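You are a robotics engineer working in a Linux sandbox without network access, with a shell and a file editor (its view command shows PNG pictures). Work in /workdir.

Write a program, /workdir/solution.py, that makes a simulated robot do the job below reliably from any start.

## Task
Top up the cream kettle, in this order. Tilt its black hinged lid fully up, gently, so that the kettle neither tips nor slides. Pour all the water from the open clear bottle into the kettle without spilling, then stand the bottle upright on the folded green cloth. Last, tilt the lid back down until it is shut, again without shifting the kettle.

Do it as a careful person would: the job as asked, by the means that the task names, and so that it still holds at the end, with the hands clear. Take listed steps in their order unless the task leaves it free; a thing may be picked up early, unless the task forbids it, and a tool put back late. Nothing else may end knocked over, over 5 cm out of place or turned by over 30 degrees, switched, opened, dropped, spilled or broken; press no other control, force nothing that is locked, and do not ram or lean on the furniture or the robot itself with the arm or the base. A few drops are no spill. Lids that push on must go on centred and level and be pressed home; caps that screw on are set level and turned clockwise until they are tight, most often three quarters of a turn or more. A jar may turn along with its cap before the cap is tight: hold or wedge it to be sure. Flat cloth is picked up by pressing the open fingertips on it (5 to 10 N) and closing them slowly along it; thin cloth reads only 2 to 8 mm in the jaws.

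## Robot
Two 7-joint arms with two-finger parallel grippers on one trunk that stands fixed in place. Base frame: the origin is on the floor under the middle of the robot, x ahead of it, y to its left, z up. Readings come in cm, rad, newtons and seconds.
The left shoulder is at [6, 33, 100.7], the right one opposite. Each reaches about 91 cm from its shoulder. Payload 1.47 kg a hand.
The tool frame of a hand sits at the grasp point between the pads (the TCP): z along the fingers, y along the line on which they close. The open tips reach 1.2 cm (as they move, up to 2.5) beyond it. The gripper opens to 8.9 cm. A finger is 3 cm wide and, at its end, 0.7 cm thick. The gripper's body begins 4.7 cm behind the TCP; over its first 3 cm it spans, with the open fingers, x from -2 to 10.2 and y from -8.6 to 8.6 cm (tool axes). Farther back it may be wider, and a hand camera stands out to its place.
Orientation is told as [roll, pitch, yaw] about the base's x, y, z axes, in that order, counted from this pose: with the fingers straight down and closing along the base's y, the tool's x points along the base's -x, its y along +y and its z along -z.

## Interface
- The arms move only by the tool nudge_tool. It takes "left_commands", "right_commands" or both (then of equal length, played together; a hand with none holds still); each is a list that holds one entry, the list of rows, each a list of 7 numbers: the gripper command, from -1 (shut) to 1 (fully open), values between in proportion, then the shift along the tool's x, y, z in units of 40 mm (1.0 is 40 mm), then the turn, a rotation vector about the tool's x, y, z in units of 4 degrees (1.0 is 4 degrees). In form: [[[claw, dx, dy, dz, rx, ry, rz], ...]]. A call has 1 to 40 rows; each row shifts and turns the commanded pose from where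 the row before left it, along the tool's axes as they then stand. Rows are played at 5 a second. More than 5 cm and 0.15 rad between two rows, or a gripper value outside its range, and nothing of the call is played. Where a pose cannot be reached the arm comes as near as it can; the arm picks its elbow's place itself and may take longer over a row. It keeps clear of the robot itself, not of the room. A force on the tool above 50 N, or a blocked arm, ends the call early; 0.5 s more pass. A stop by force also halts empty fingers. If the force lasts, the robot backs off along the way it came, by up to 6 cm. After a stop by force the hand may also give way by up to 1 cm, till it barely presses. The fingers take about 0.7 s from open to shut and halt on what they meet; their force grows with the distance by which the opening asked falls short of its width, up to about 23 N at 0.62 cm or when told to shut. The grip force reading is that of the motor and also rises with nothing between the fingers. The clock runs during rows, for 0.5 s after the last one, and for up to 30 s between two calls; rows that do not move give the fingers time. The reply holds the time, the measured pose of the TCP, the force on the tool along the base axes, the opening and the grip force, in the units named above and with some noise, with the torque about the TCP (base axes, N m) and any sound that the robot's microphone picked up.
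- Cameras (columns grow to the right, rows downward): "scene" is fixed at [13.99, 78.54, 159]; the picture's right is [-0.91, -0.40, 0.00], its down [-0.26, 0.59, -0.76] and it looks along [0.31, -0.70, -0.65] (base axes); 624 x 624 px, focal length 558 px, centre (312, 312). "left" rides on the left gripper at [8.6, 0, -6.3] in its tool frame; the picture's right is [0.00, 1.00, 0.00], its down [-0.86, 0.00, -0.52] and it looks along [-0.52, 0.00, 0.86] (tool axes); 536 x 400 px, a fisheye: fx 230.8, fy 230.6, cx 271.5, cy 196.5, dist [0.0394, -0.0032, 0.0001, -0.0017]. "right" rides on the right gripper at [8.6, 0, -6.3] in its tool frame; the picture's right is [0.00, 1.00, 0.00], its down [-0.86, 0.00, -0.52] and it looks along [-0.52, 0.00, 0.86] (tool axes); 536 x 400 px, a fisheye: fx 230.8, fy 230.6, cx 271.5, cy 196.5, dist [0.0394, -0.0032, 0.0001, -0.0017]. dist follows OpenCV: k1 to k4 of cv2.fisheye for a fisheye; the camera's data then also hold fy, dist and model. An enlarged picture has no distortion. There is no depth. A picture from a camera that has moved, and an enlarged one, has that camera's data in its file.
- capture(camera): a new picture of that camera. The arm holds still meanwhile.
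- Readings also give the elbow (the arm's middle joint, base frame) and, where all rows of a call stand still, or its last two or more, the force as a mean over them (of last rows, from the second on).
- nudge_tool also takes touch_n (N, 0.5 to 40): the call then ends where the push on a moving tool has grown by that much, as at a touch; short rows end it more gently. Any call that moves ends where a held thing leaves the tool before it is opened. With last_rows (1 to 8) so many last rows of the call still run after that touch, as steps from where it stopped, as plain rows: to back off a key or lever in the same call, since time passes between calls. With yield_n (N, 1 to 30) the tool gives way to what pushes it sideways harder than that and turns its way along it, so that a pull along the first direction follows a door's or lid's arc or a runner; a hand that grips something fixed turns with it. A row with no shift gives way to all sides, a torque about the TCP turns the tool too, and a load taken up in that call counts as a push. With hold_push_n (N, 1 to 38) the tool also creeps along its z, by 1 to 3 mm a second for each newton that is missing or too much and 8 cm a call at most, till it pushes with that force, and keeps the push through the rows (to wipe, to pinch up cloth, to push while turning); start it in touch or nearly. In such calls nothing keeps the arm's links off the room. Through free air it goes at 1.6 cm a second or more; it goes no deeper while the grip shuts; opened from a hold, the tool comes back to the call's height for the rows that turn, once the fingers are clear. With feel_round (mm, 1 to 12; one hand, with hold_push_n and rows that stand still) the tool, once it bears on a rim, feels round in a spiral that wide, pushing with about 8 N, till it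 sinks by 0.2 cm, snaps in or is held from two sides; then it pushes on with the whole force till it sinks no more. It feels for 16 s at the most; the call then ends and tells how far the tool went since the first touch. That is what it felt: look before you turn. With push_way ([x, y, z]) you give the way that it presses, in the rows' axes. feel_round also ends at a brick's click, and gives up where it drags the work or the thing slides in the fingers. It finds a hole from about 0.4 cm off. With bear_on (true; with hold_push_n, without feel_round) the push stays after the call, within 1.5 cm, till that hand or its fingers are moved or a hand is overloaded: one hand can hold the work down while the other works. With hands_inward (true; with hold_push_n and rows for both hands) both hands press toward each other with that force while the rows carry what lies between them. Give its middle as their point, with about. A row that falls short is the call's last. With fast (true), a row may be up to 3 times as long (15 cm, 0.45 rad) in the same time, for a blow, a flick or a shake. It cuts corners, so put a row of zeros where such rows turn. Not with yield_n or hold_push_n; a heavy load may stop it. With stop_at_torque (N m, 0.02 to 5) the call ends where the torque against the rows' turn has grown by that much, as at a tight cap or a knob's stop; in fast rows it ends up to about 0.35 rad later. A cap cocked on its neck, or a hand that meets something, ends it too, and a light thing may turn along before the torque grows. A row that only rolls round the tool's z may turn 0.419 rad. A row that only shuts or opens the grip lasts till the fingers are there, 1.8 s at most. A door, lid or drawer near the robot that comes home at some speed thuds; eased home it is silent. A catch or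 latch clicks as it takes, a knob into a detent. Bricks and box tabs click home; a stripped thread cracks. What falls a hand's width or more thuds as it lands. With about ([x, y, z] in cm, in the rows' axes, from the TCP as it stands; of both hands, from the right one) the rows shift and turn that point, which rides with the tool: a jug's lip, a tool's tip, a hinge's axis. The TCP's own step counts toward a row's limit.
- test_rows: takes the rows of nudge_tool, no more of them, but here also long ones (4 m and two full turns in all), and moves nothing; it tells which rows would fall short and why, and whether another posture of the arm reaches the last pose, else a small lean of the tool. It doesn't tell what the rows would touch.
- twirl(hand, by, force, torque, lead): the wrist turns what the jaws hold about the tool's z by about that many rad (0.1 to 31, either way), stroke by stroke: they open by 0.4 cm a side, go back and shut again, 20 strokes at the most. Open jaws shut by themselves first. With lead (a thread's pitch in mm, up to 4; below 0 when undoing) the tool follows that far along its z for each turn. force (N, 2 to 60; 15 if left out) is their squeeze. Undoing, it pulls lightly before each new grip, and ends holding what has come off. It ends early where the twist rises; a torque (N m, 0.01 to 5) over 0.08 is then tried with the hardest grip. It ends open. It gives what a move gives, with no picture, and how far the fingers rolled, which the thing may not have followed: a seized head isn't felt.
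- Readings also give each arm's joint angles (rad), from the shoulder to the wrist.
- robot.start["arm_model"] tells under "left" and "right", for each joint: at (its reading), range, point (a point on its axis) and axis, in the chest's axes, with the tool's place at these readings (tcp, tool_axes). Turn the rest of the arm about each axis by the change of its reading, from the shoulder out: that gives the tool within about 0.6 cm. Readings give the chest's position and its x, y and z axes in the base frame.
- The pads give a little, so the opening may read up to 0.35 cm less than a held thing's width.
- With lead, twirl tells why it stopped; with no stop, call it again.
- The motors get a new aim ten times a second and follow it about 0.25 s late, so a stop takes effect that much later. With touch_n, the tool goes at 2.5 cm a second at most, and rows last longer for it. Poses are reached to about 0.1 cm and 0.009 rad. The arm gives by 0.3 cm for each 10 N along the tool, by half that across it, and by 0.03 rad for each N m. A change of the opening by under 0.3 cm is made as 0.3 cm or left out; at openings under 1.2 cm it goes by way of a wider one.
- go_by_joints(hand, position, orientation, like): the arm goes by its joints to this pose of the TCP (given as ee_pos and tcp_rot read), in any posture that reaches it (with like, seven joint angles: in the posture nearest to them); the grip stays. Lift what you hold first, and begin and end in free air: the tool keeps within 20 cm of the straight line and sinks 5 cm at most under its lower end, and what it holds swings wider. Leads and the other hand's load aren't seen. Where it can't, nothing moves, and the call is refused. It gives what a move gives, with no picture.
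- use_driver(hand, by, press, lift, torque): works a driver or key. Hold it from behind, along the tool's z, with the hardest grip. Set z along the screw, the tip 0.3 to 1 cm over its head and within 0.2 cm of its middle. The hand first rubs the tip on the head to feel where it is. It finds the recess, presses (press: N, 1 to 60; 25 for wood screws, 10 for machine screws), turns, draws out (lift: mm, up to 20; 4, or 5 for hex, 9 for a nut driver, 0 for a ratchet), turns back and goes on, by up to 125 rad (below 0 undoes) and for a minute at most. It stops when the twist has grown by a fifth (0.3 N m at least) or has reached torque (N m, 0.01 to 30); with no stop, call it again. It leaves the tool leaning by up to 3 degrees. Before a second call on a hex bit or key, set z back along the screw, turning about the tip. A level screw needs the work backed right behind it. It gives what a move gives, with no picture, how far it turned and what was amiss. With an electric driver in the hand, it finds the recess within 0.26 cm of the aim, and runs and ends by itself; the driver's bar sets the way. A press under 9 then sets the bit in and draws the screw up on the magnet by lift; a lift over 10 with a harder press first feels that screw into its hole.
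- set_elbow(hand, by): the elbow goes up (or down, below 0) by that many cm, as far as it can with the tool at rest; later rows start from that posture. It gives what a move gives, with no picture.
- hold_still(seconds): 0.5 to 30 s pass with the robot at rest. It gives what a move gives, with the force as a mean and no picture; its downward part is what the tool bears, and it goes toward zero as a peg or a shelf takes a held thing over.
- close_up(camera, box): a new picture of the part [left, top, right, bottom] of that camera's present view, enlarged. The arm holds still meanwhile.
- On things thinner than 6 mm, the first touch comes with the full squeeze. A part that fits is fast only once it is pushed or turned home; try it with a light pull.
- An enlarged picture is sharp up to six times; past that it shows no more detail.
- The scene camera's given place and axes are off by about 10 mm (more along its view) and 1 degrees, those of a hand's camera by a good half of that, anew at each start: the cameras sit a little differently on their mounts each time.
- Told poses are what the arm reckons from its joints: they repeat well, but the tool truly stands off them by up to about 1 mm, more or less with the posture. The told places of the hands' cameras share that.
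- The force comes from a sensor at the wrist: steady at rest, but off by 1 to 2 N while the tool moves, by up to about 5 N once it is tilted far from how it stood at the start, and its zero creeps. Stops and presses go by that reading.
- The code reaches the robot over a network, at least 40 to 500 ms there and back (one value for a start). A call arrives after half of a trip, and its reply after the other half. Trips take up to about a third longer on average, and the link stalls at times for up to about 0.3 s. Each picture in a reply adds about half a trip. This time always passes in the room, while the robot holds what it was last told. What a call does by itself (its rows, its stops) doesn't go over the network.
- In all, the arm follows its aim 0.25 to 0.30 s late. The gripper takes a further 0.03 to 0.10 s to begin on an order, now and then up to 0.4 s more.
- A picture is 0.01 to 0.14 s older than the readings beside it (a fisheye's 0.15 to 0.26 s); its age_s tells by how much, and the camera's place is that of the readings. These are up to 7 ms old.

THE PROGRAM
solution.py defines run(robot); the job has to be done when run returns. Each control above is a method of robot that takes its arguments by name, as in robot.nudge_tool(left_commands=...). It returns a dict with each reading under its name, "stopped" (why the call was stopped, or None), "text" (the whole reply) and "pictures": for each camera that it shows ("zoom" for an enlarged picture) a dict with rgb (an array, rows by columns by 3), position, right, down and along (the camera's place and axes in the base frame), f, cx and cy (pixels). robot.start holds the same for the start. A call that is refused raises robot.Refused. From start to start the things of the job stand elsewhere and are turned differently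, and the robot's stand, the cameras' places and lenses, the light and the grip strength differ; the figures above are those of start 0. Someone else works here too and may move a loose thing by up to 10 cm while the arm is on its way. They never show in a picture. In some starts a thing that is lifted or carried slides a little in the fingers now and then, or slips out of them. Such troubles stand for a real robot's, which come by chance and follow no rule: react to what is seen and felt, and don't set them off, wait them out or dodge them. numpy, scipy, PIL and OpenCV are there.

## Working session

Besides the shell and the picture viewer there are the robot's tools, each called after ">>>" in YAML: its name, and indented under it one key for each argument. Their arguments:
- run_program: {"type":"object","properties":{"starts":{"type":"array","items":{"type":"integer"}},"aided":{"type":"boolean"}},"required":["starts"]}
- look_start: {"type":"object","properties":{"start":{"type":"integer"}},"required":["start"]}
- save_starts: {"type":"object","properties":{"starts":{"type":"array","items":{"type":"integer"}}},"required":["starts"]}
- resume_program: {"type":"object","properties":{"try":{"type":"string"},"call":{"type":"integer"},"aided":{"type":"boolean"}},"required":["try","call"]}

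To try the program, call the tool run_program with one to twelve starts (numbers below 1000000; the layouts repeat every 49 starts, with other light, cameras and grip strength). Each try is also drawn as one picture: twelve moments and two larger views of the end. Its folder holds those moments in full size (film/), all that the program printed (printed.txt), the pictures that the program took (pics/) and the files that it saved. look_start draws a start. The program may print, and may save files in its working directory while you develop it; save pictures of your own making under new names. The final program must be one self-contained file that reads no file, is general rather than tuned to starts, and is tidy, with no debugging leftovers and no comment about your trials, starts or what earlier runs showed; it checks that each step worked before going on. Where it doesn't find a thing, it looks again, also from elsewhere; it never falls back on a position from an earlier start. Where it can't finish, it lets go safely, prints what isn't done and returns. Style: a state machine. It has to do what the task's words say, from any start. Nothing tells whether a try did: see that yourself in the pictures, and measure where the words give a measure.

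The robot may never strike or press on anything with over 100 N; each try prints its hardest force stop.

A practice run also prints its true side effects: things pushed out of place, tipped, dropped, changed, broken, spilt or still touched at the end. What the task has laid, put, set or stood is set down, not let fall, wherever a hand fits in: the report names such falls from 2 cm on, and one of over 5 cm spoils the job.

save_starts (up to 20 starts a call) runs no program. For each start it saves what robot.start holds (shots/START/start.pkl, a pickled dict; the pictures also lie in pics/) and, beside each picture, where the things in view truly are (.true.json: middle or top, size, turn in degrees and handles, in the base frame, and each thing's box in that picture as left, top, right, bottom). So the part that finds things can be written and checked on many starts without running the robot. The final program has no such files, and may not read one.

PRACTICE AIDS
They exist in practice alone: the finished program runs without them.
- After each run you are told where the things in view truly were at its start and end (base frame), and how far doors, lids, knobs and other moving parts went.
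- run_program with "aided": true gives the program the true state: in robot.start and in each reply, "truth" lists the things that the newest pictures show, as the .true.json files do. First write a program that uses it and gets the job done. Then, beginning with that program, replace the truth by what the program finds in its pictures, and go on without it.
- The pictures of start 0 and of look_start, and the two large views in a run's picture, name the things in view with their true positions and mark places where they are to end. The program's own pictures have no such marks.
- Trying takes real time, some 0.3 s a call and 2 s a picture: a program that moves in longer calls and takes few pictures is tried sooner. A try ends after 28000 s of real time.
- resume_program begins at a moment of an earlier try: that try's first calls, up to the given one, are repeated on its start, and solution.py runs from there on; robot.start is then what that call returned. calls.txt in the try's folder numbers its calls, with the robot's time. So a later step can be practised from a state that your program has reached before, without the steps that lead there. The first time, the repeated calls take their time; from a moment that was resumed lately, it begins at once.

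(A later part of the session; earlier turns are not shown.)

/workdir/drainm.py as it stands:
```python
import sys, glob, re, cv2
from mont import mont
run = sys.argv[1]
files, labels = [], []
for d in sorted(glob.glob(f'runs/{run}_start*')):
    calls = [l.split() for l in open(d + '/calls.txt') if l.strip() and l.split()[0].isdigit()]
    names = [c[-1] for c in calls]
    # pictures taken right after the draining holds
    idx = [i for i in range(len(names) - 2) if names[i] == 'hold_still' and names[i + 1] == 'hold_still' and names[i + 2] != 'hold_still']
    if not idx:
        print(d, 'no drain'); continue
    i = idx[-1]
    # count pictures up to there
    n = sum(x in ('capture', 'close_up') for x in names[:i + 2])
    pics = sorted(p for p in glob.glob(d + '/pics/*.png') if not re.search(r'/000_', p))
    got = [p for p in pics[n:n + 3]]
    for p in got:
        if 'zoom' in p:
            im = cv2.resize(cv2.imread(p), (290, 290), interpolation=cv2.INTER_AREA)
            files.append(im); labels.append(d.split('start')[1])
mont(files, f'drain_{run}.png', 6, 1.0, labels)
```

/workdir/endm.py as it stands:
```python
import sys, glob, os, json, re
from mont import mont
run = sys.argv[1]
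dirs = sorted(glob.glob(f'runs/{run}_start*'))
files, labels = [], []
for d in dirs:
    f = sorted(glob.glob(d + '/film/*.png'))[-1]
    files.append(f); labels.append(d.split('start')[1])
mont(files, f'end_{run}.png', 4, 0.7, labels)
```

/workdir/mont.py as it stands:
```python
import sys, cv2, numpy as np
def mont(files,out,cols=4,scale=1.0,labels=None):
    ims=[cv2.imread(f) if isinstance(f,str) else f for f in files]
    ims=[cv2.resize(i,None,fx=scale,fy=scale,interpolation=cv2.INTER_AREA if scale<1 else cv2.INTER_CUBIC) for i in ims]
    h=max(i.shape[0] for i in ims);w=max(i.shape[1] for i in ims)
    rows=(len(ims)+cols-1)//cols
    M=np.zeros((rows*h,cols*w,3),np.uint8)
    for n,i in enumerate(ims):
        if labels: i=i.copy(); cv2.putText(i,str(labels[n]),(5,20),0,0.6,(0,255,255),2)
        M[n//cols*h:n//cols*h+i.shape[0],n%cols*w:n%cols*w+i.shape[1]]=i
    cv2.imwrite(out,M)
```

View /workdir/runs/055_start392021/film.png

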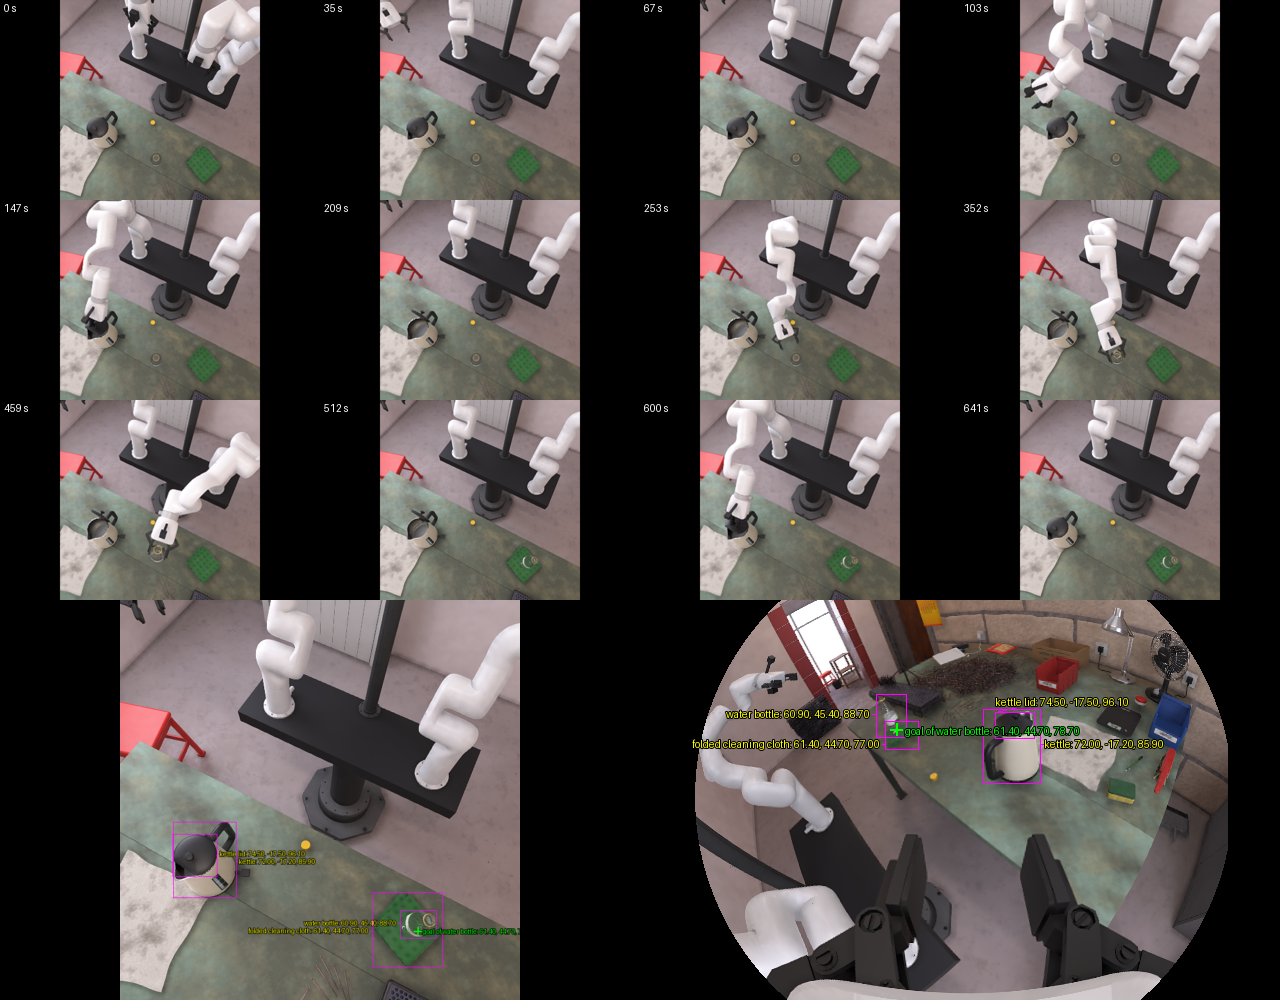

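View /workdir/runs/055_start392002/film.png

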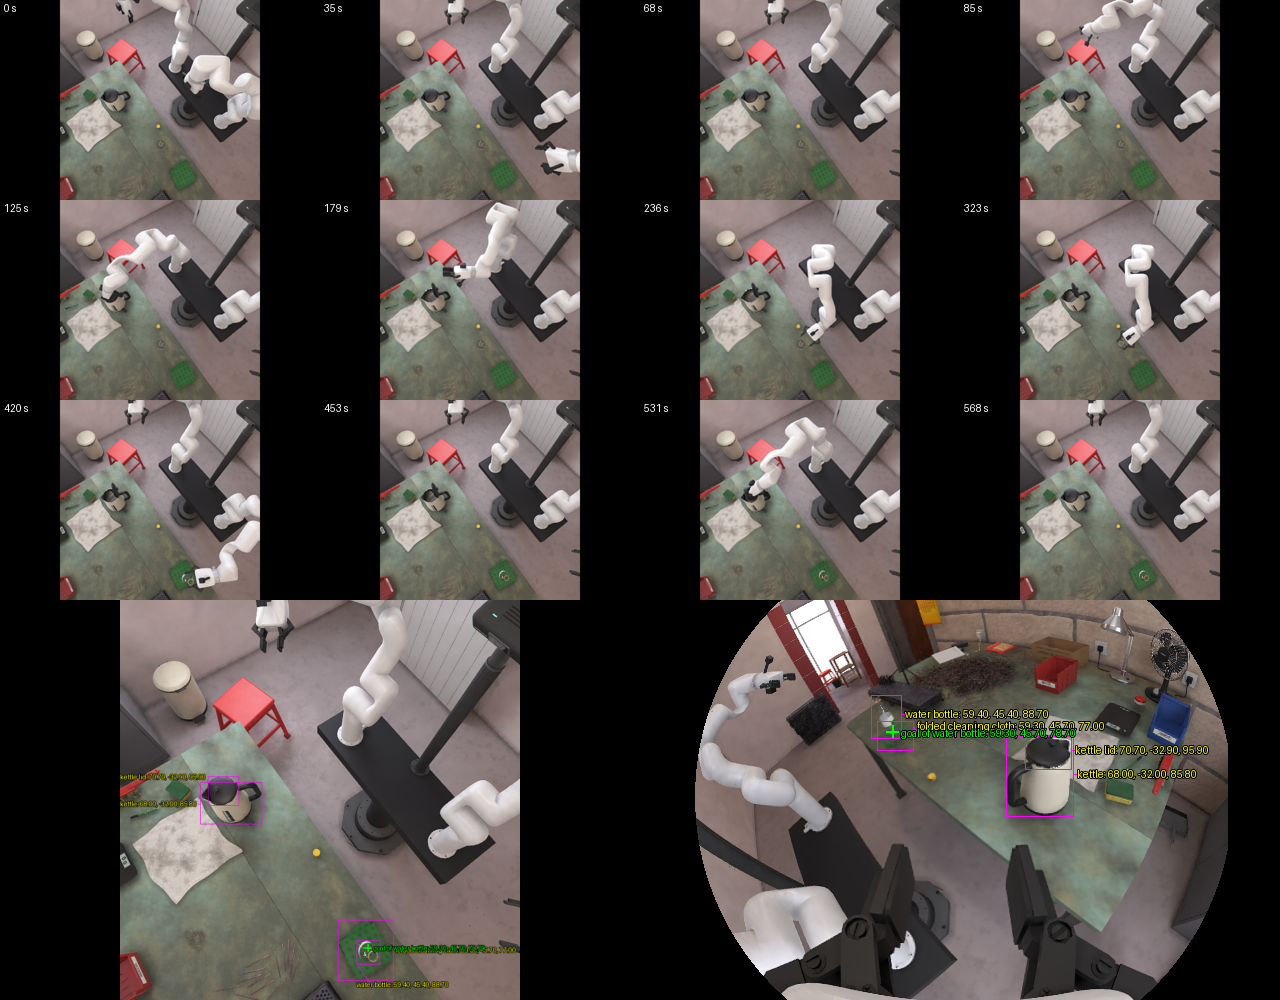

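```bash
cd /workdir; sed -n 1,60p solution.py; echo ------; grep -n "#" solution.py | grep -v "^.*# ---" | cut -c1-170; echo ------; grep -n -i -E "truth|open\(|pickle|trace|debug|start [0-9]|trial|earlier|imwrite|\.save" solution.py; python -m pyflakes solution.py 2>&1 | head; awk 'length>120' solution.py | wc -l
```

```text
"""Tops up the cream kettle: lid up, the bottle's water in, the bottle onto the green cloth, lid down.

The things are found by fitting their shapes to the pictures of all three cameras. Every move is rehearsed on a model
of the arm before it is made. The class Job, at the end, is the state machine; between its steps it looks at the bench
and goes on with whatever it sees is left to do.
"""

from collections import Counter, deque
from dataclasses import dataclass, field, replace
from enum import Enum
from functools import cached_property
from itertools import combinations, product

import cv2
import numpy as np
from scipy import ndimage
from scipy.optimize import least_squares
from scipy.spatial.transform import Rotation

# ------------------------------------------------------------------------------------------------
# Sizes (cm, rad, N)
# ------------------------------------------------------------------------------------------------

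HANDS = ("left", "right")
BENCH = 76.0
BENCH_FRONT = 37.0
AIRWAY = 108.5
UP = np.array([0.0, 0.0, 1.0])
TOOL_DOWN = np.diag([-1.0, 1.0, -1.0])
JAW_SPAN = 8.9
LEVER = 30.0
ROWS_IN_A_CALL = 25
NATURAL = np.array([0.0, 0.3, 0.0, 1.5, 0.0, 0.8, 0.0])

# The kettle's frame sits on its axis at the height of the hinge; x points to the handle, y along the hinge.
HINGE_HEIGHT = 19.87
HINGE = np.array([6.22, 0.0, 0.0])
KNOB = np.array([-1.22, 0.0, 2.36])
KNOB_RADIUS = 1.25
LID_RADIUS = 6.0
LID_CHORD = -4.25
LID_OPEN = np.radians(82.0)
LID_IS_UP = np.radians(78.0)
LID_FALLS = np.radians(72.0)
LID_IS_SHUT = np.radians(5.0)

BOTTLE_HEIGHT = 21.3
BOTTLE_RADIUS = 3.2
MOUTH_RADIUS = 1.1
RING_HEIGHT = 19.53
RING_RADIUS = 1.5
LABEL_WHITE = (8.1, 9.1, 10.1)
LABEL_GREEN = (5.7, 6.05, 6.4, 6.8)
BOTTLE_BALLS = np.array([(2.5, 3.7), (6.0, 3.5), (9.5, 3.5), (12.5, 3.3), (15.5, 2.3), (18.2, 1.7), (20.2, 1.7)])
CLOTH_THICKNESS = 2.0
CLOTH_SIDE = 16.4

# Balls round the right arm when it points straight up: link, place from the shoulder, radius.
ARM_BALLS = np.array([
    (0, 0, 0, -14, 6.5), (0, 0, 0, 0, 6), (1, 0, 8, 0, 6), (1, 0, 8, 9, 6), (1, 0, 0, 14, 6), (2, 0, 0, 22, 6),
------
21:# Sizes (cm, rad, N)
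35:# The kettle's frame sits on its axis at the height of the hinge; x points to the handle, y along the hinge.
58:# Balls round the right arm when it points straight up: link, place from the shoulder, radius.
69:# Geometry; every function takes stacks of its arguments as well
345:# Planning: a way is a dict of the free choices in a move, with the postures that belong to them
469:# Planning the lid's swing
514:# Planning with the bottle
520:# How far the fingers point down (degrees) and how high up they take the bottle, the most liked first.
523:# The fingers' height and opening on a bottle that has slid down to its shoulder, or to its neck.
528:# Tilt in degrees; how far the lip stands short of the kettle's axis; how high it stands over the hinge.
619:# Planning with a bottle that has slipped out of the fingers and lies on the bench
622:# Grips from which it can be stood up, and grips that reach farther but only serve to fetch it nearer.
663:# Moving and feeling
863:# Pictures
987:# How the cameras sit on their mounts: the stains on the bench must lie alike in all pictures
993:# The usual error of a mount: its shift in cm, then its turn in rad.
1065:# Finding the kettle: first by its light body and dark top, then by fitting its outline to the edges
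1068:# In the kettle's frame. The body: height and radius. The lid: height, radius and chord. The handle's core: x and z.
1168:        # The kettle stands about level, on the bench or with its edge on something thin.
1237:# Finding the bottle by the yellow ring on its neck, and the cloth by its green
1447:# The job
1450:# Where the right camera stands, what it looks at and how it is rolled; the left one mirrors this.
1453:# How far off a thing may turn out to be without a new plan.
1455:# How far the hand gives way to a newton on the knob, and the most that the freely swinging lid resists with.
1474:# How many setbacks and how many visits a state may have, where that is not as usual.
1528:    # Getting about
1611:    # Looking
1645:    # The lid
1661:        # Passing over both ends of the swing teaches the force sensor's zero for all of it.
1724:    # The bottle
------
103:    return unit(v) * np.arctan2(norm(v), np.trace(rot, axis1=-2, axis2=-1) - 1)[..., None]
python3.13: No module named pyflakes
0
```

>>> run_program:
  starts: [637001,637003,637007,637010,637013,637019,637020,637023,637027,637043,637045,637048]

```text
start 637001: the program ran to its end; ended at 475 s after 310 calls; force stops 0; side effects: none; picture: runs/056_start637001/film.png
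truly, at the start (base frame, cm): kettle lid middle [68.0, -26.1, 96.0], turned to -0.0 degrees (shut 0.0, open 82.0); water bottle middle [50.9, 3.4, 86.6], turned -141.0 degrees; kettle middle [66.3, -28.0, 85.9], turned -133.0 degrees; folded cleaning cloth middle [55.7, 37.4, 77.0], turned 17.0 degrees
truly, at the end (base frame, cm): kettle lid middle [68.0, -26.2, 96.0], turned to -0.0 degrees (shut 0.0, open 82.0); water bottle middle [55.7, 37.8, 88.7], turned -135.0 degrees; kettle middle [66.2, -28.1, 85.9], turned -133.0 degrees; folded cleaning cloth middle [55.7, 37.4, 77.0], turned 17.0 degrees
truly, parts that move: kettle lid turns from 0 (shut) to 82 (open) degrees: -0 at the start, -0 to 82 on the way, -0 at the end; kettle switch turns from 0 (shut) to 14 (open) degrees: 0 at the start, 0 to 0 on the way, 0 at the end
0 s: survey the bench
56 s: see what is left to do
56 s: tilt the lid up
173 s: see what is left to do
177 s: take the bottle
242 s: pour the water into the kettle
302 s: stand the bottle down
345 s: see what is left to do
357 s: tilt the lid shut
462 s: see what is left to do
The kettle is topped up and shut, and the bottle stands on the cloth.

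start 637003: the program ran to its end; ended at 513 s after 302 calls; force stops 0; side effects: none; picture: runs/056_start637003/film.png
truly, at the start (base frame, cm): kettle lid middle [57.9, -33.8, 95.9], turned to -0.0 degrees (shut 0.0, open 82.0); water bottle middle [66.6, 5.7, 86.6], turned -72.0 degrees; kettle middle [58.9, -31.2, 85.8], turned 69.0 degrees; folded cleaning cloth middle [56.0, 39.8, 77.0], turned -5.0 degrees
truly, at the end (base frame, cm): kettle lid middle [58.0, -33.7, 95.9], turned to -0.0 degrees (shut 0.0, open 82.0); water bottle middle [55.9, 39.7, 88.7], turned -114.0 degrees; kettle middle [59.0, -31.1, 85.8], turned 70.0 degrees; folded cleaning cloth middle [56.0, 39.8, 77.0], turned -5.0 degrees
truly, parts that move: kettle lid turns from 0 (shut) to 82 (open) degrees: -0 at the start, -0 to 82 on the way, -0 at the end; kettle switch turns from 0 (shut) to 14 (open) degrees: -0 at the start, -0 to -0 on the way, 0 at the end
0 s: survey the bench
62 s: see what is left to do
62 s: tilt the lid up
180 s: see what is left to do
186 s: take the bottle
263 s: pour the water into the kettle
333 s: stand the bottle down
387 s: see what is left to do
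390 s: tilt the lid shut
497 s: see what is left to do
The kettle is topped up and shut, and the bottle stands on the cloth.

start 637007: the program ran to its end; ended at 474 s after 319 calls; force stops 0; side effects: none; picture: runs/056_start637007/film.png
truly, at the start (base frame, cm): kettle lid middle [56.4, -26.2, 95.9], turned to -0.0 degrees (shut 0.0, open 82.0); water bottle middle [63.7, 3.2, 86.6], turned 130.0 degrees; kettle middle [53.6, -26.6, 85.8], turned -172.0 degrees; folded cleaning cloth middle [53.6, 31.6, 77.0], turned -6.0 degrees
truly, at the end (base frame, cm): kettle lid middle [56.3, -26.3, 95.9], turned to -0.0 degrees (shut 0.0, open 82.0); water bottle middle [53.5, 31.7, 88.7], turned 67.0 degrees; kettle middle [53.5, -26.6, 85.8], turned -172.0 degrees; folded cleaning cloth middle [53.6, 31.6, 77.0], turned -6.0 degrees
truly, parts that move: kettle lid turns from 0 (shut) to 82 (open) degrees: -0 at the start, -0 to 82 on the way, -0 at the end; kettle switch turns from 0 (shut) to 14 (open) degrees: -0 at the start, -0 to -0 on the way, 0 at the end
0 s: survey the bench
56 s: see what is left to do
56 s: tilt the lid up
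168 s: see what is left to do
176 s: take the bottle
240 s: pour the water into the kettle
302 s: stand the bottle down
349 s: see what is left to do
353 s: tilt the lid shut
458 s: see what is left to do
The kettle is topped up and shut, and the bottle stands on the cloth.

start 637010: the program ran to its end; ended at 456 s after 322 calls; force stops 0; side effects: none; picture: runs/056_start637010/film.png
truly, at the start (base frame, cm): kettle lid middle [67.4, -8.7, 95.9], turned to -0.0 degrees (shut 0.0, open 82.0); water bottle middle [54.9, 9.3, 86.6], turned 139.0 degrees; kettle middle [68.2, -11.4, 85.8], turned -72.0 degrees; folded cleaning cloth middle [56.4, 36.0, 77.0], turned 100.0 degrees
truly, at the end (base frame, cm): kettle lid middle [67.3, -8.8, 95.9], turned to -0.0 degrees (shut 0.0, open 82.0); water bottle middle [56.1, 36.4, 88.7], turned 159.0 degrees; kettle middle [68.1, -11.5, 85.8], turned -72.0 degrees; folded cleaning cloth middle [56.4, 36.0, 77.0], turned 100.0 degrees
truly, parts that move: kettle lid turns from 0 (shut) to 82 (open) degrees: -0 at the start, -0 to 82 on the way, -0 at the end; kettle switch turns from 0 (shut) to 14 (open) degrees: -0 at the start, -0 to -0 on the way, 0 at the end
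0 s: survey the bench
55 s: see what is left to do
55 s: tilt the lid up
158 s: see what is left to do
166 s: take the bottle
228 s: pour the water into the kettle
280 s: stand the bottle down
318 s: see what is left to do
329 s: tilt the lid shut
440 s: see what is left to do
The kettle is topped up and shut, and the bottle stands on the cloth.

start 637013: the program ran to its end; ended at 512 s after 301 calls; force stops 0; side effects: none; picture: runs/056_start637013/film.png
truly, at the start (base frame, cm): kettle lid middle [55.5, -28.6, 95.9], turned to -0.0 degrees (shut 0.0, open 82.0); water bottle middle [69.1, 10.3, 86.6], turned 130.0 degrees; kettle middle [53.1, -30.1, 85.8], turned -148.0 degrees; folded cleaning cloth middle [51.6, 42.0, 77.0], turned 33.0 degrees; kettle switch middle [46.0, -23.1, 78.2], turned to -0.0 degrees (shut 0.0, open 14.0)
truly, at the end (base frame, cm): kettle lid middle [55.5, -28.8, 95.9], turned to -0.0 degrees (shut 0.0, open 82.0); water bottle middle [51.5, 42.1, 88.7], turned 79.0 degrees; kettle middle [53.1, -30.2, 85.8], turned -149.0 degrees; folded cleaning cloth middle [51.6, 42.0, 77.0], turned 33.0 degrees
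truly, parts that move: kettle lid turns from 0 (shut) to 82 (open) degrees: -0 at the start, -0 to 82 on the way, -0 at the end; kettle switch turns from 0 (shut) to 14 (open) degrees: -0 at the start, -0 to -0 on the way, 0 at the end
0 s: survey the bench
60 s: see what is left to do
60 s: tilt the lid up
179 s: see what is left to do
182 s: take the bottle
255 s: pour the water into the kettle
321 s: stand the bottle down
372 s: see what is left to do
377 s: tilt the lid shut
496 s: see what is left to do
The kettle is topped up and shut, and the bottle stands on the cloth.

start 637019: the program ran to its end; ended at 420 s after 313 calls; force stops 0; side effects: none; picture: runs/056_start637019/film.png
truly, at the start (base frame, cm): kettle lid middle [60.6, -38.2, 95.9], turned to -0.0 degrees (shut 0.0, open 82.0); water bottle middle [69.6, 1.9, 86.6], turned -75.0 degrees; kettle middle [60.2, -40.9, 85.8], turned -97.0 degrees; folded cleaning cloth middle [54.1, 44.6, 77.0], turned -29.0 degrees
truly, at the end (base frame, cm): kettle lid middle [60.6, -38.4, 95.9], turned to -0.0 degrees (shut 0.0, open 82.0); water bottle middle [54.0, 45.0, 88.7], turned -11.0 degrees; kettle middle [60.2, -41.1, 85.8], turned -98.0 degrees; folded cleaning cloth middle [54.1, 44.6, 77.0], turned -29.0 degrees
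truly, parts that move: kettle lid turns from 0 (shut) to 82 (open) degrees: -0 at the start, -0 to 82 on the way, -0 at the end; kettle switch turns from 0 (shut) to 14 (open) degrees: -0 at the start, -0 to -0 on the way, 0 at the end
0 s: survey the bench
49 s: see what is left to do
49 s: tilt the lid up
148 s: see what is left to do
156 s: take the bottle
213 s: pour the water into the kettle
262 s: stand the bottle down
299 s: see what is left to do
309 s: tilt the lid shut
403 s: see what is left to do
The kettle is topped up and shut, and the bottle stands on the cloth.

start 637020: the program ran to its end; ended at 499 s after 314 calls; force stops 0; side effects: none; picture: runs/056_start637020/film.png
truly, at the start (base frame, cm): kettle lid middle [61.3, -26.9, 95.9], turned to -0.0 degrees (shut 0.0, open 82.0); water bottle middle [50.2, 5.0, 86.6], turned 104.0 degrees; kettle middle [61.7, -29.7, 85.8], turned -81.0 degrees; folded cleaning cloth middle [57.2, 22.7, 77.0], turned -62.0 degrees
truly, at the end (base frame, cm): kettle lid middle [61.4, -27.0, 95.9], turned to -0.0 degrees (shut 0.0, open 82.0); water bottle middle [56.8, 22.5, 88.7], turned 79.0 degrees; kettle middle [61.7, -29.8, 85.8], turned -82.0 degrees; folded cleaning cloth middle [57.2, 22.7, 77.0], turned -62.0 degrees
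truly, parts that move: kettle lid turns from 0 (shut) to 82 (open) degrees: -0 at the start, -0 to 82 on the way, -0 at the end; kettle switch turns from 0 (shut) to 14 (open) degrees: -0 at the start, -0 to -0 on the way, 0 at the end
0 s: survey the bench
57 s: see what is left to do
57 s: tilt the lid up
179 s: see what is left to do
187 s: take the bottle
255 s: pour the water into the kettle
313 s: stand the bottle down
354 s: see what is left to do
367 s: tilt the lid shut
479 s: see what is left to do
The kettle is topped up and shut, and the bottle stands on the cloth.

start 637023: the program ran to its end; ended at 435 s after 299 calls; force stops 0; side effects: none; picture: runs/056_start637023/film.png
truly, at the start (base frame, cm): kettle lid middle [75.3, -20.4, 96.1], turned to -0.0 degrees (shut 0.0, open 82.0); water bottle middle [70.0, 21.4, 86.6], turned 175.0 degrees; kettle middle [73.5, -22.2, 85.9], turned -137.0 degrees; folded cleaning cloth middle [55.8, 39.3, 77.0], turned -127.0 degrees
truly, at the end (base frame, cm): kettle lid middle [75.3, -20.5, 96.1], turned to -0.0 degrees (shut 0.0, open 82.0); water bottle middle [55.9, 39.6, 88.7], turned 111.0 degrees; kettle middle [73.5, -22.2, 85.9], turned -137.0 degrees; folded cleaning cloth middle [55.8, 39.3, 77.0], turned -128.0 degrees
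truly, parts that move: kettle lid turns from 0 (shut) to 82 (open) degrees: -0 at the start, -0 to 82 on the way, -0 at the end; kettle switch turns from 0 (shut) to 14 (open) degrees: 0 at the start, 0 to 0 on the way, 0 at the end
0 s: survey the bench
52 s: see what is left to do
52 s: tilt the lid up
159 s: see what is left to do
164 s: take the bottle
223 s: pour the water into the kettle
278 s: stand the bottle down
321 s: see what is left to do
324 s: tilt the lid shut
424 s: see what is left to do
The kettle is topped up and shut, and the bottle stands on the cloth.

start 637027: the program ran to its end; ended at 498 s after 309 calls; force stops 0; side effects: none; picture: runs/056_start637027/film.png
truly, at the start (base frame, cm): kettle lid middle [64.2, -35.5, 95.9], turned to -0.0 degrees (shut 0.0, open 82.0); water bottle middle [54.6, 10.5, 86.6], turned 101.0 degrees; kettle middle [66.4, -33.8, 85.8], turned 40.0 degrees; folded cleaning cloth middle [56.3, 32.1, 77.0], turned -1.0 degrees
truly, at the end (base frame, cm): kettle lid middle [64.3, -35.5, 95.9], turned to -0.0 degrees (shut 0.0, open 82.0); water bottle middle [55.9, 32.2, 88.7], turned 23.0 degrees; kettle middle [66.5, -33.8, 85.8], turned 40.0 degrees; folded cleaning cloth middle [56.3, 32.1, 77.0], turned -1.0 degrees
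truly, parts that move: kettle lid turns from 0 (shut) to 82 (open) degrees: -0 at the start, -0 to 82 on the way, -0 at the end; kettle switch turns from 0 (shut) to 14 (open) degrees: -0 at the start, -0 to -0 on the way, 0 at the end
0 s: survey the bench
57 s: see what is left to do
57 s: tilt the lid up
177 s: see what is left to do
183 s: take the bottle
252 s: pour the water into the kettle
314 s: stand the bottle down
359 s: see what is left to do
363 s: tilt the lid shut
477 s: see what is left to do
The kettle is topped up and shut, and the bottle stands on the cloth.

start 637043: the program ran to its end; ended at 460 s after 319 calls; force stops 0; side effects: none; picture: runs/056_start637043/film.png
truly, at the start (base frame, cm): kettle lid middle [48.5, -15.0, 95.9], turned to -0.0 degrees (shut 0.0, open 82.0); water bottle middle [57.7, 9.4, 86.6], turned 12.0 degrees; kettle middle [51.2, -14.2, 85.8], turned 20.0 degrees; folded cleaning cloth middle [55.8, 53.5, 77.0], turned -37.0 degrees
truly, at the end (base frame, cm): kettle lid middle [48.7, -15.0, 95.9], turned to -0.0 degrees (shut 0.0, open 82.0); water bottle middle [56.1, 53.5, 88.7], turned 62.0 degrees; kettle middle [51.3, -14.0, 85.8], turned 20.0 degrees; folded cleaning cloth middle [55.8, 53.5, 77.0], turned -37.0 degrees
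truly, parts that move: kettle lid turns from 0 (shut) to 82 (open) degrees: -0 at the start, -0 to 82 on the way, -0 at the end; kettle switch turns from 0 (shut) to 14 (open) degrees: -0 at the start, -0 to -0 on the way, 0 at the end
0 s: survey the bench
52 s: see what is left to do
52 s: tilt the lid up
183 s: see what is left to do
192 s: take the bottle
252 s: pour the water into the kettle
303 s: stand the bottle down
341 s: see what is left to do
353 s: tilt the lid shut
447 s: see what is left to do
The kettle is topped up and shut, and the bottle stands on the cloth.

start 637045: the program ran to its end; ended at 468 s after 311 calls; force stops 0; side effects: none; picture: runs/056_start637045/film.png
truly, at the start (base frame, cm): kettle lid middle [60.2, -28.7, 95.9], turned to -0.0 degrees (shut 0.0, open 82.0); water bottle middle [63.7, 2.8, 86.6], turned -145.0 degrees; kettle middle [59.3, -31.4, 85.8], turned -109.0 degrees; folded cleaning cloth middle [59.1, 26.6, 77.0], turned 56.0 degrees
truly, at the end (base frame, cm): kettle lid middle [60.2, -28.9, 95.9], turned to -0.0 degrees (shut 0.0, open 82.0); water bottle middle [58.9, 27.1, 88.7], turned -121.0 degrees; kettle middle [59.3, -31.5, 85.8], turned -108.0 degrees; folded cleaning cloth middle [59.1, 26.6, 77.0], turned 57.0 degrees
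truly, parts that move: kettle lid turns from 0 (shut) to 82 (open) degrees: -0 at the start, -0 to 82 on the way, -0 at the end; kettle switch turns from 0 (shut) to 14 (open) degrees: -0 at the start, -0 to -0 on the way, 0 at the end
0 s: survey the bench
56 s: see what is left to do
56 s: tilt the lid up
169 s: see what is left to do
177 s: take the bottle
238 s: pour the water into the kettle
289 s: stand the bottle down
329 s: see what is left to do
340 s: tilt the lid shut
447 s: see what is left to do
The kettle is topped up and shut, and the bottle stands on the cloth.

start 637048: the program ran to its end; ended at 425 s after 312 calls; force stops 0; side effects: none; picture: runs/056_start637048/film.png
truly, at the start (base frame, cm): kettle lid middle [66.6, -25.8, 95.9], turned to -0.0 degrees (shut 0.0, open 82.0); water bottle middle [72.6, -6.7, 86.6], turned 68.0 degrees; kettle middle [66.6, -28.6, 85.8], turned -91.0 degrees; folded cleaning cloth middle [57.4, 13.4, 77.0], turned 57.0 degrees
truly, at the end (base frame, cm): kettle lid middle [66.7, -26.0, 95.9], turned to -0.0 degrees (shut 0.0, open 82.0); water bottle middle [57.0, 13.4, 88.7], turned 99.0 degrees; kettle middle [66.6, -28.8, 85.8], turned -91.0 degrees; folded cleaning cloth middle [57.4, 13.4, 77.0], turned 57.0 degrees
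truly, parts that move: kettle lid turns from 0 (shut) to 82 (open) degrees: -0 at the start, -0 to 82 on the way, -0 at the end; kettle switch turns from 0 (shut) to 14 (open) degrees: -0 at the start, -0 to -0 on the way, 0 at the end
0 s: survey the bench
47 s: see what is left to do
47 s: tilt the lid up
149 s: see what is left to do
156 s: take the bottle
213 s: pour the water into the kettle
259 s: stand the bottle down
295 s: see what is left to do
306 s: tilt the lid shut
408 s: see what is left to do
The kettle is topped up and shut, and the bottle stands on the cloth.
```

```bash
cd /workdir; python endm.py 056; python drainm.py 056; cmp solution.py final_v6.py && cmp solution.py runs/056_start637048/solution.py && echo "solution.py is the version that ran"
```

```text
solution.py is the version that ran
```

View /workdir/end_056.png

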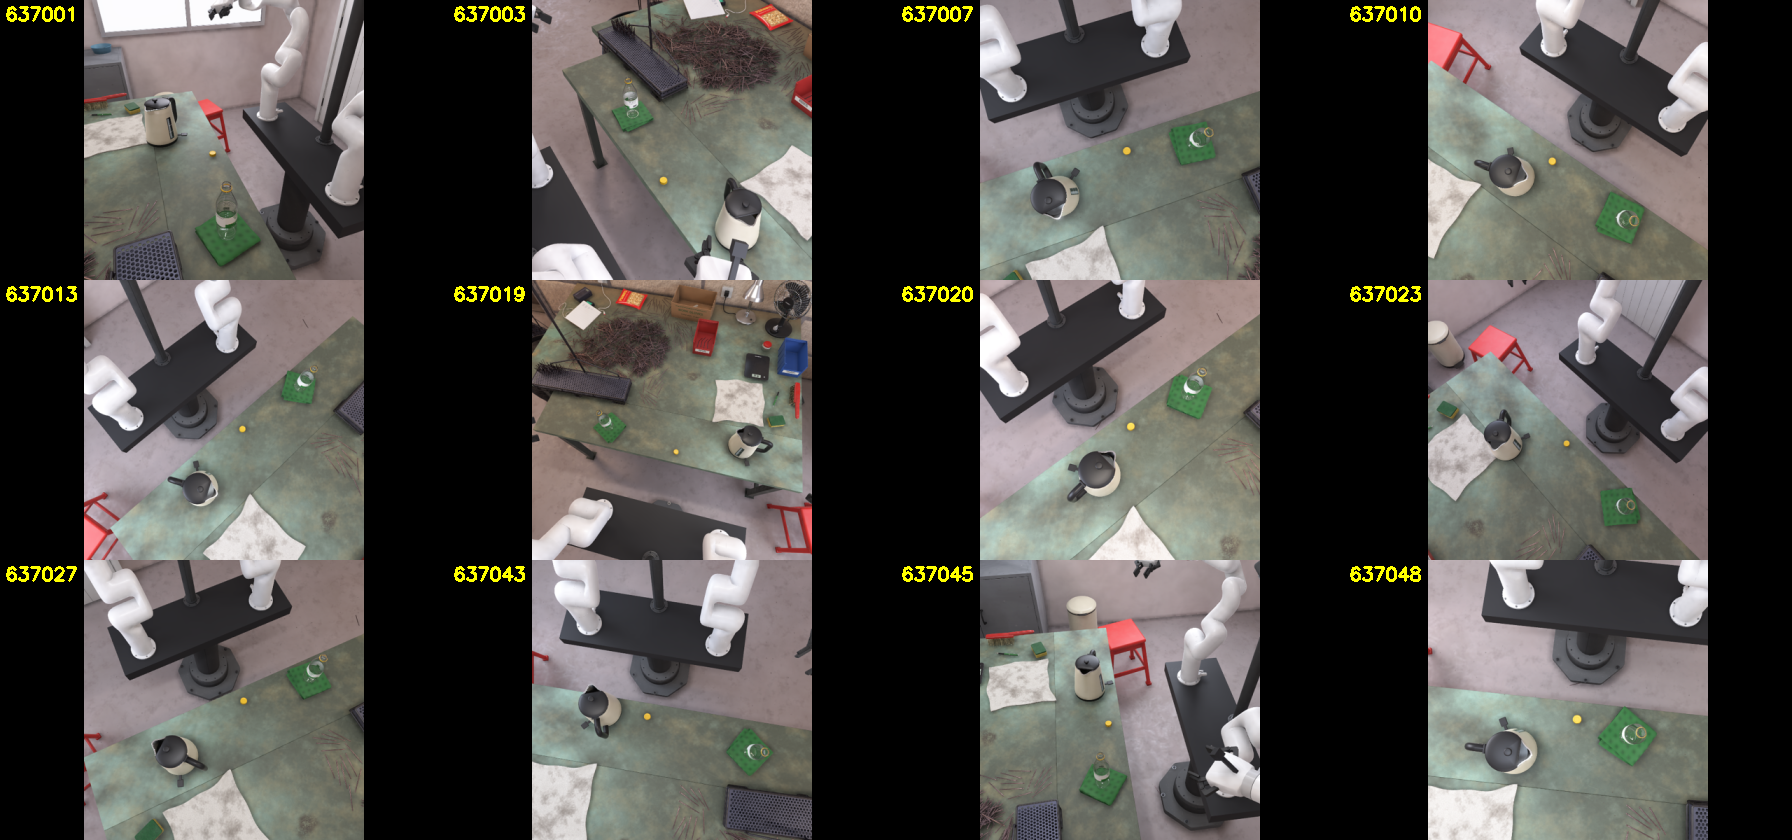

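View /workdir/drain_056.png

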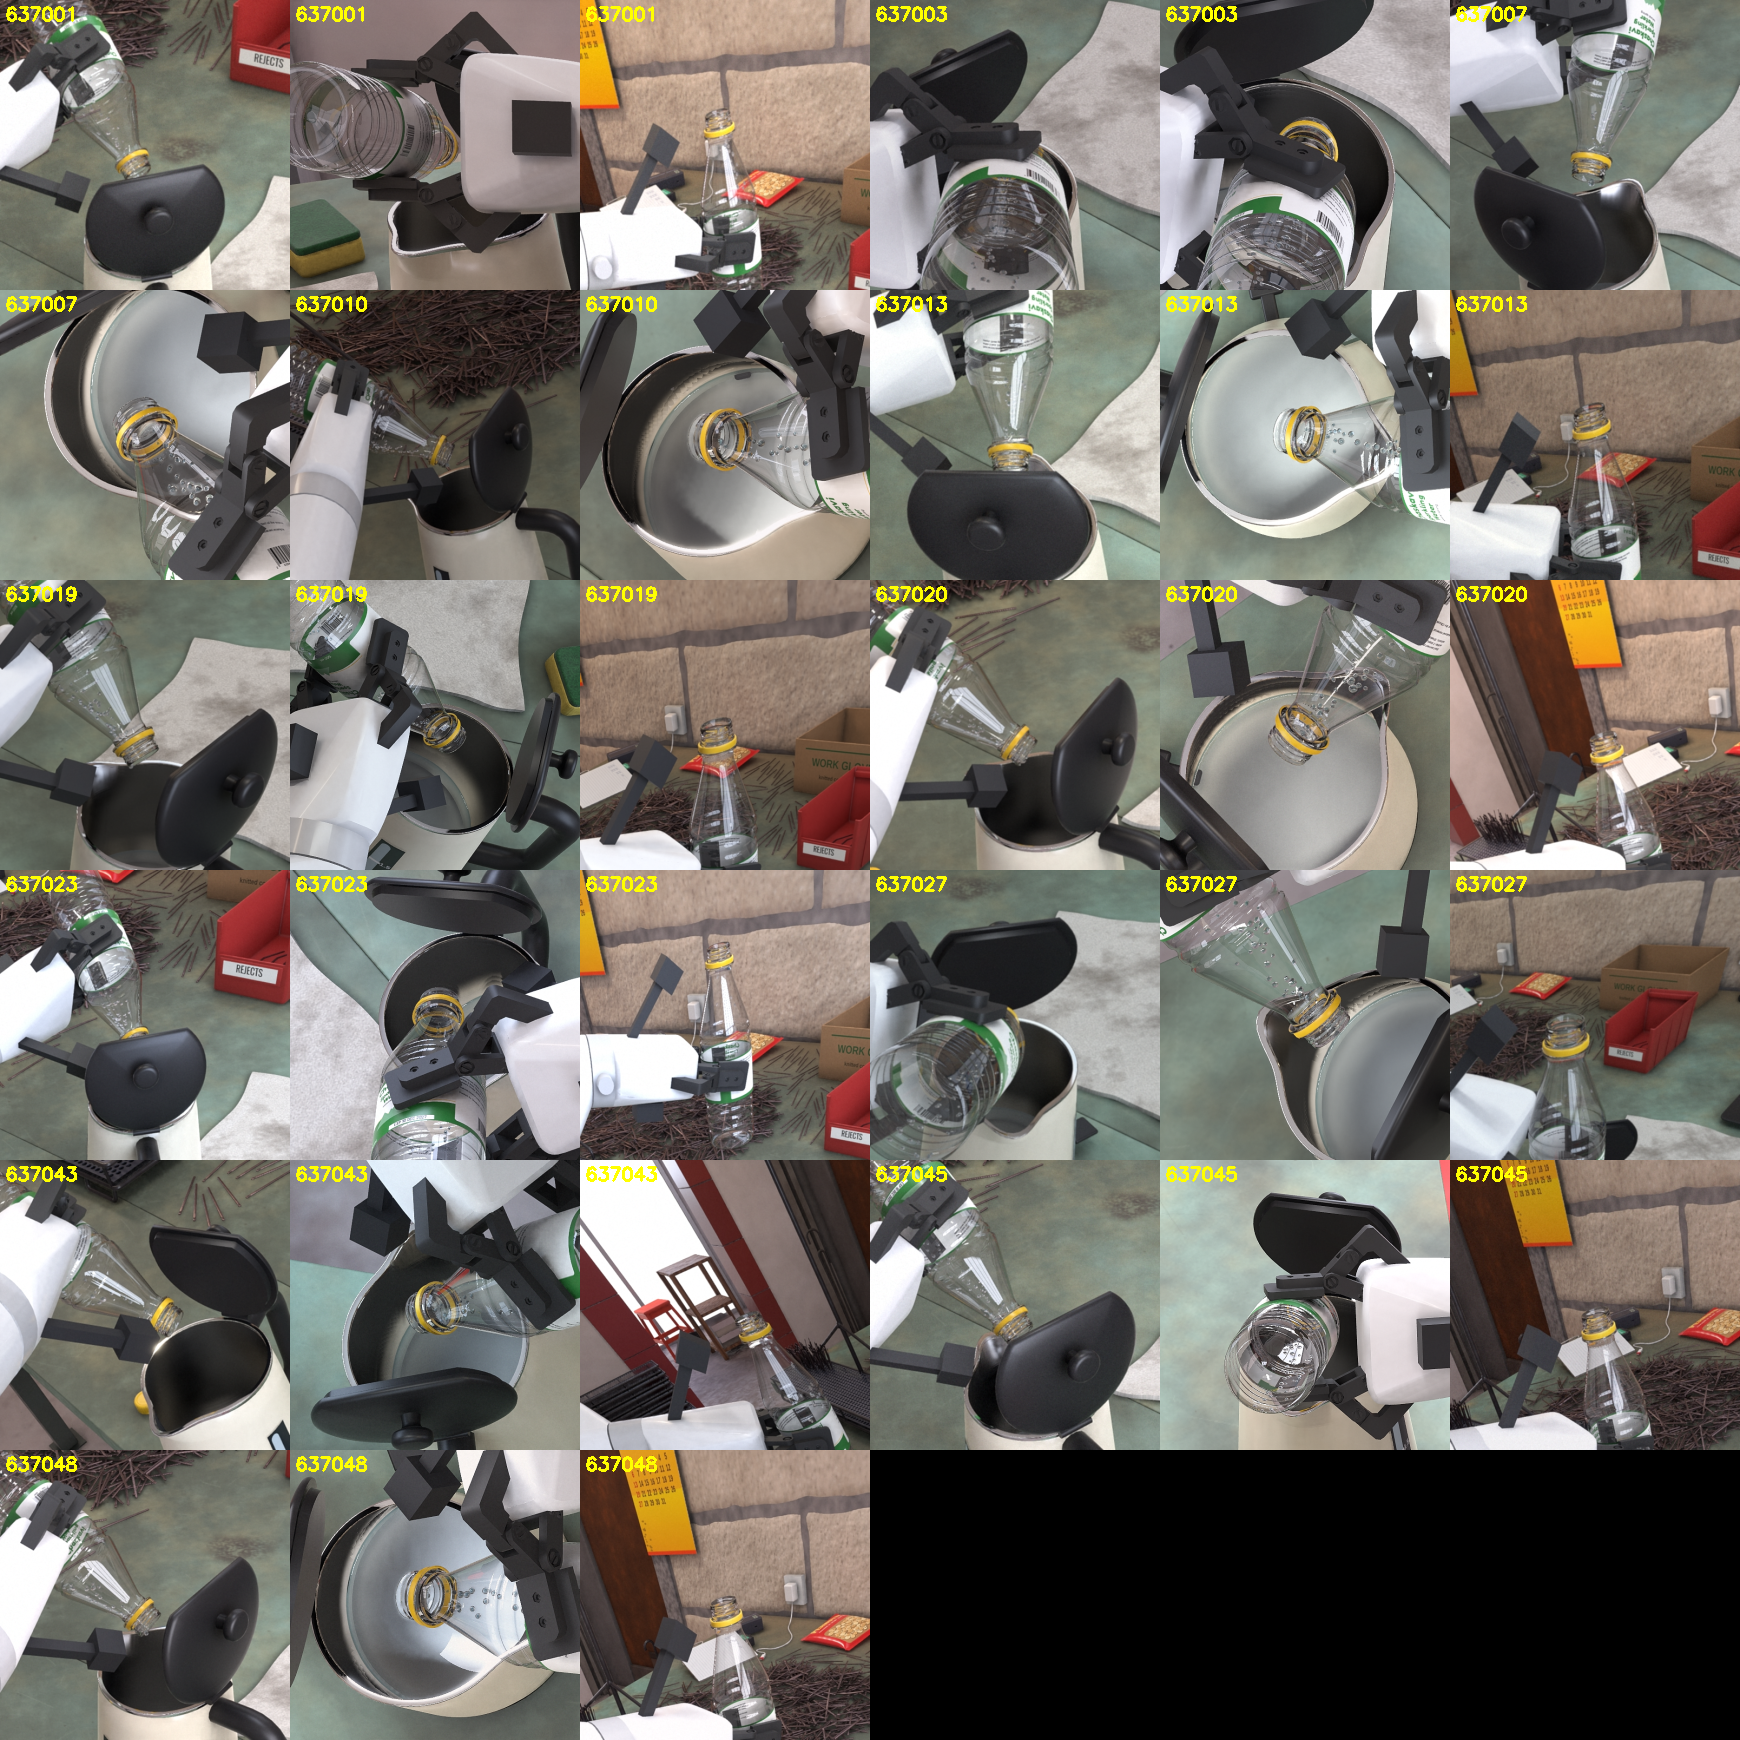

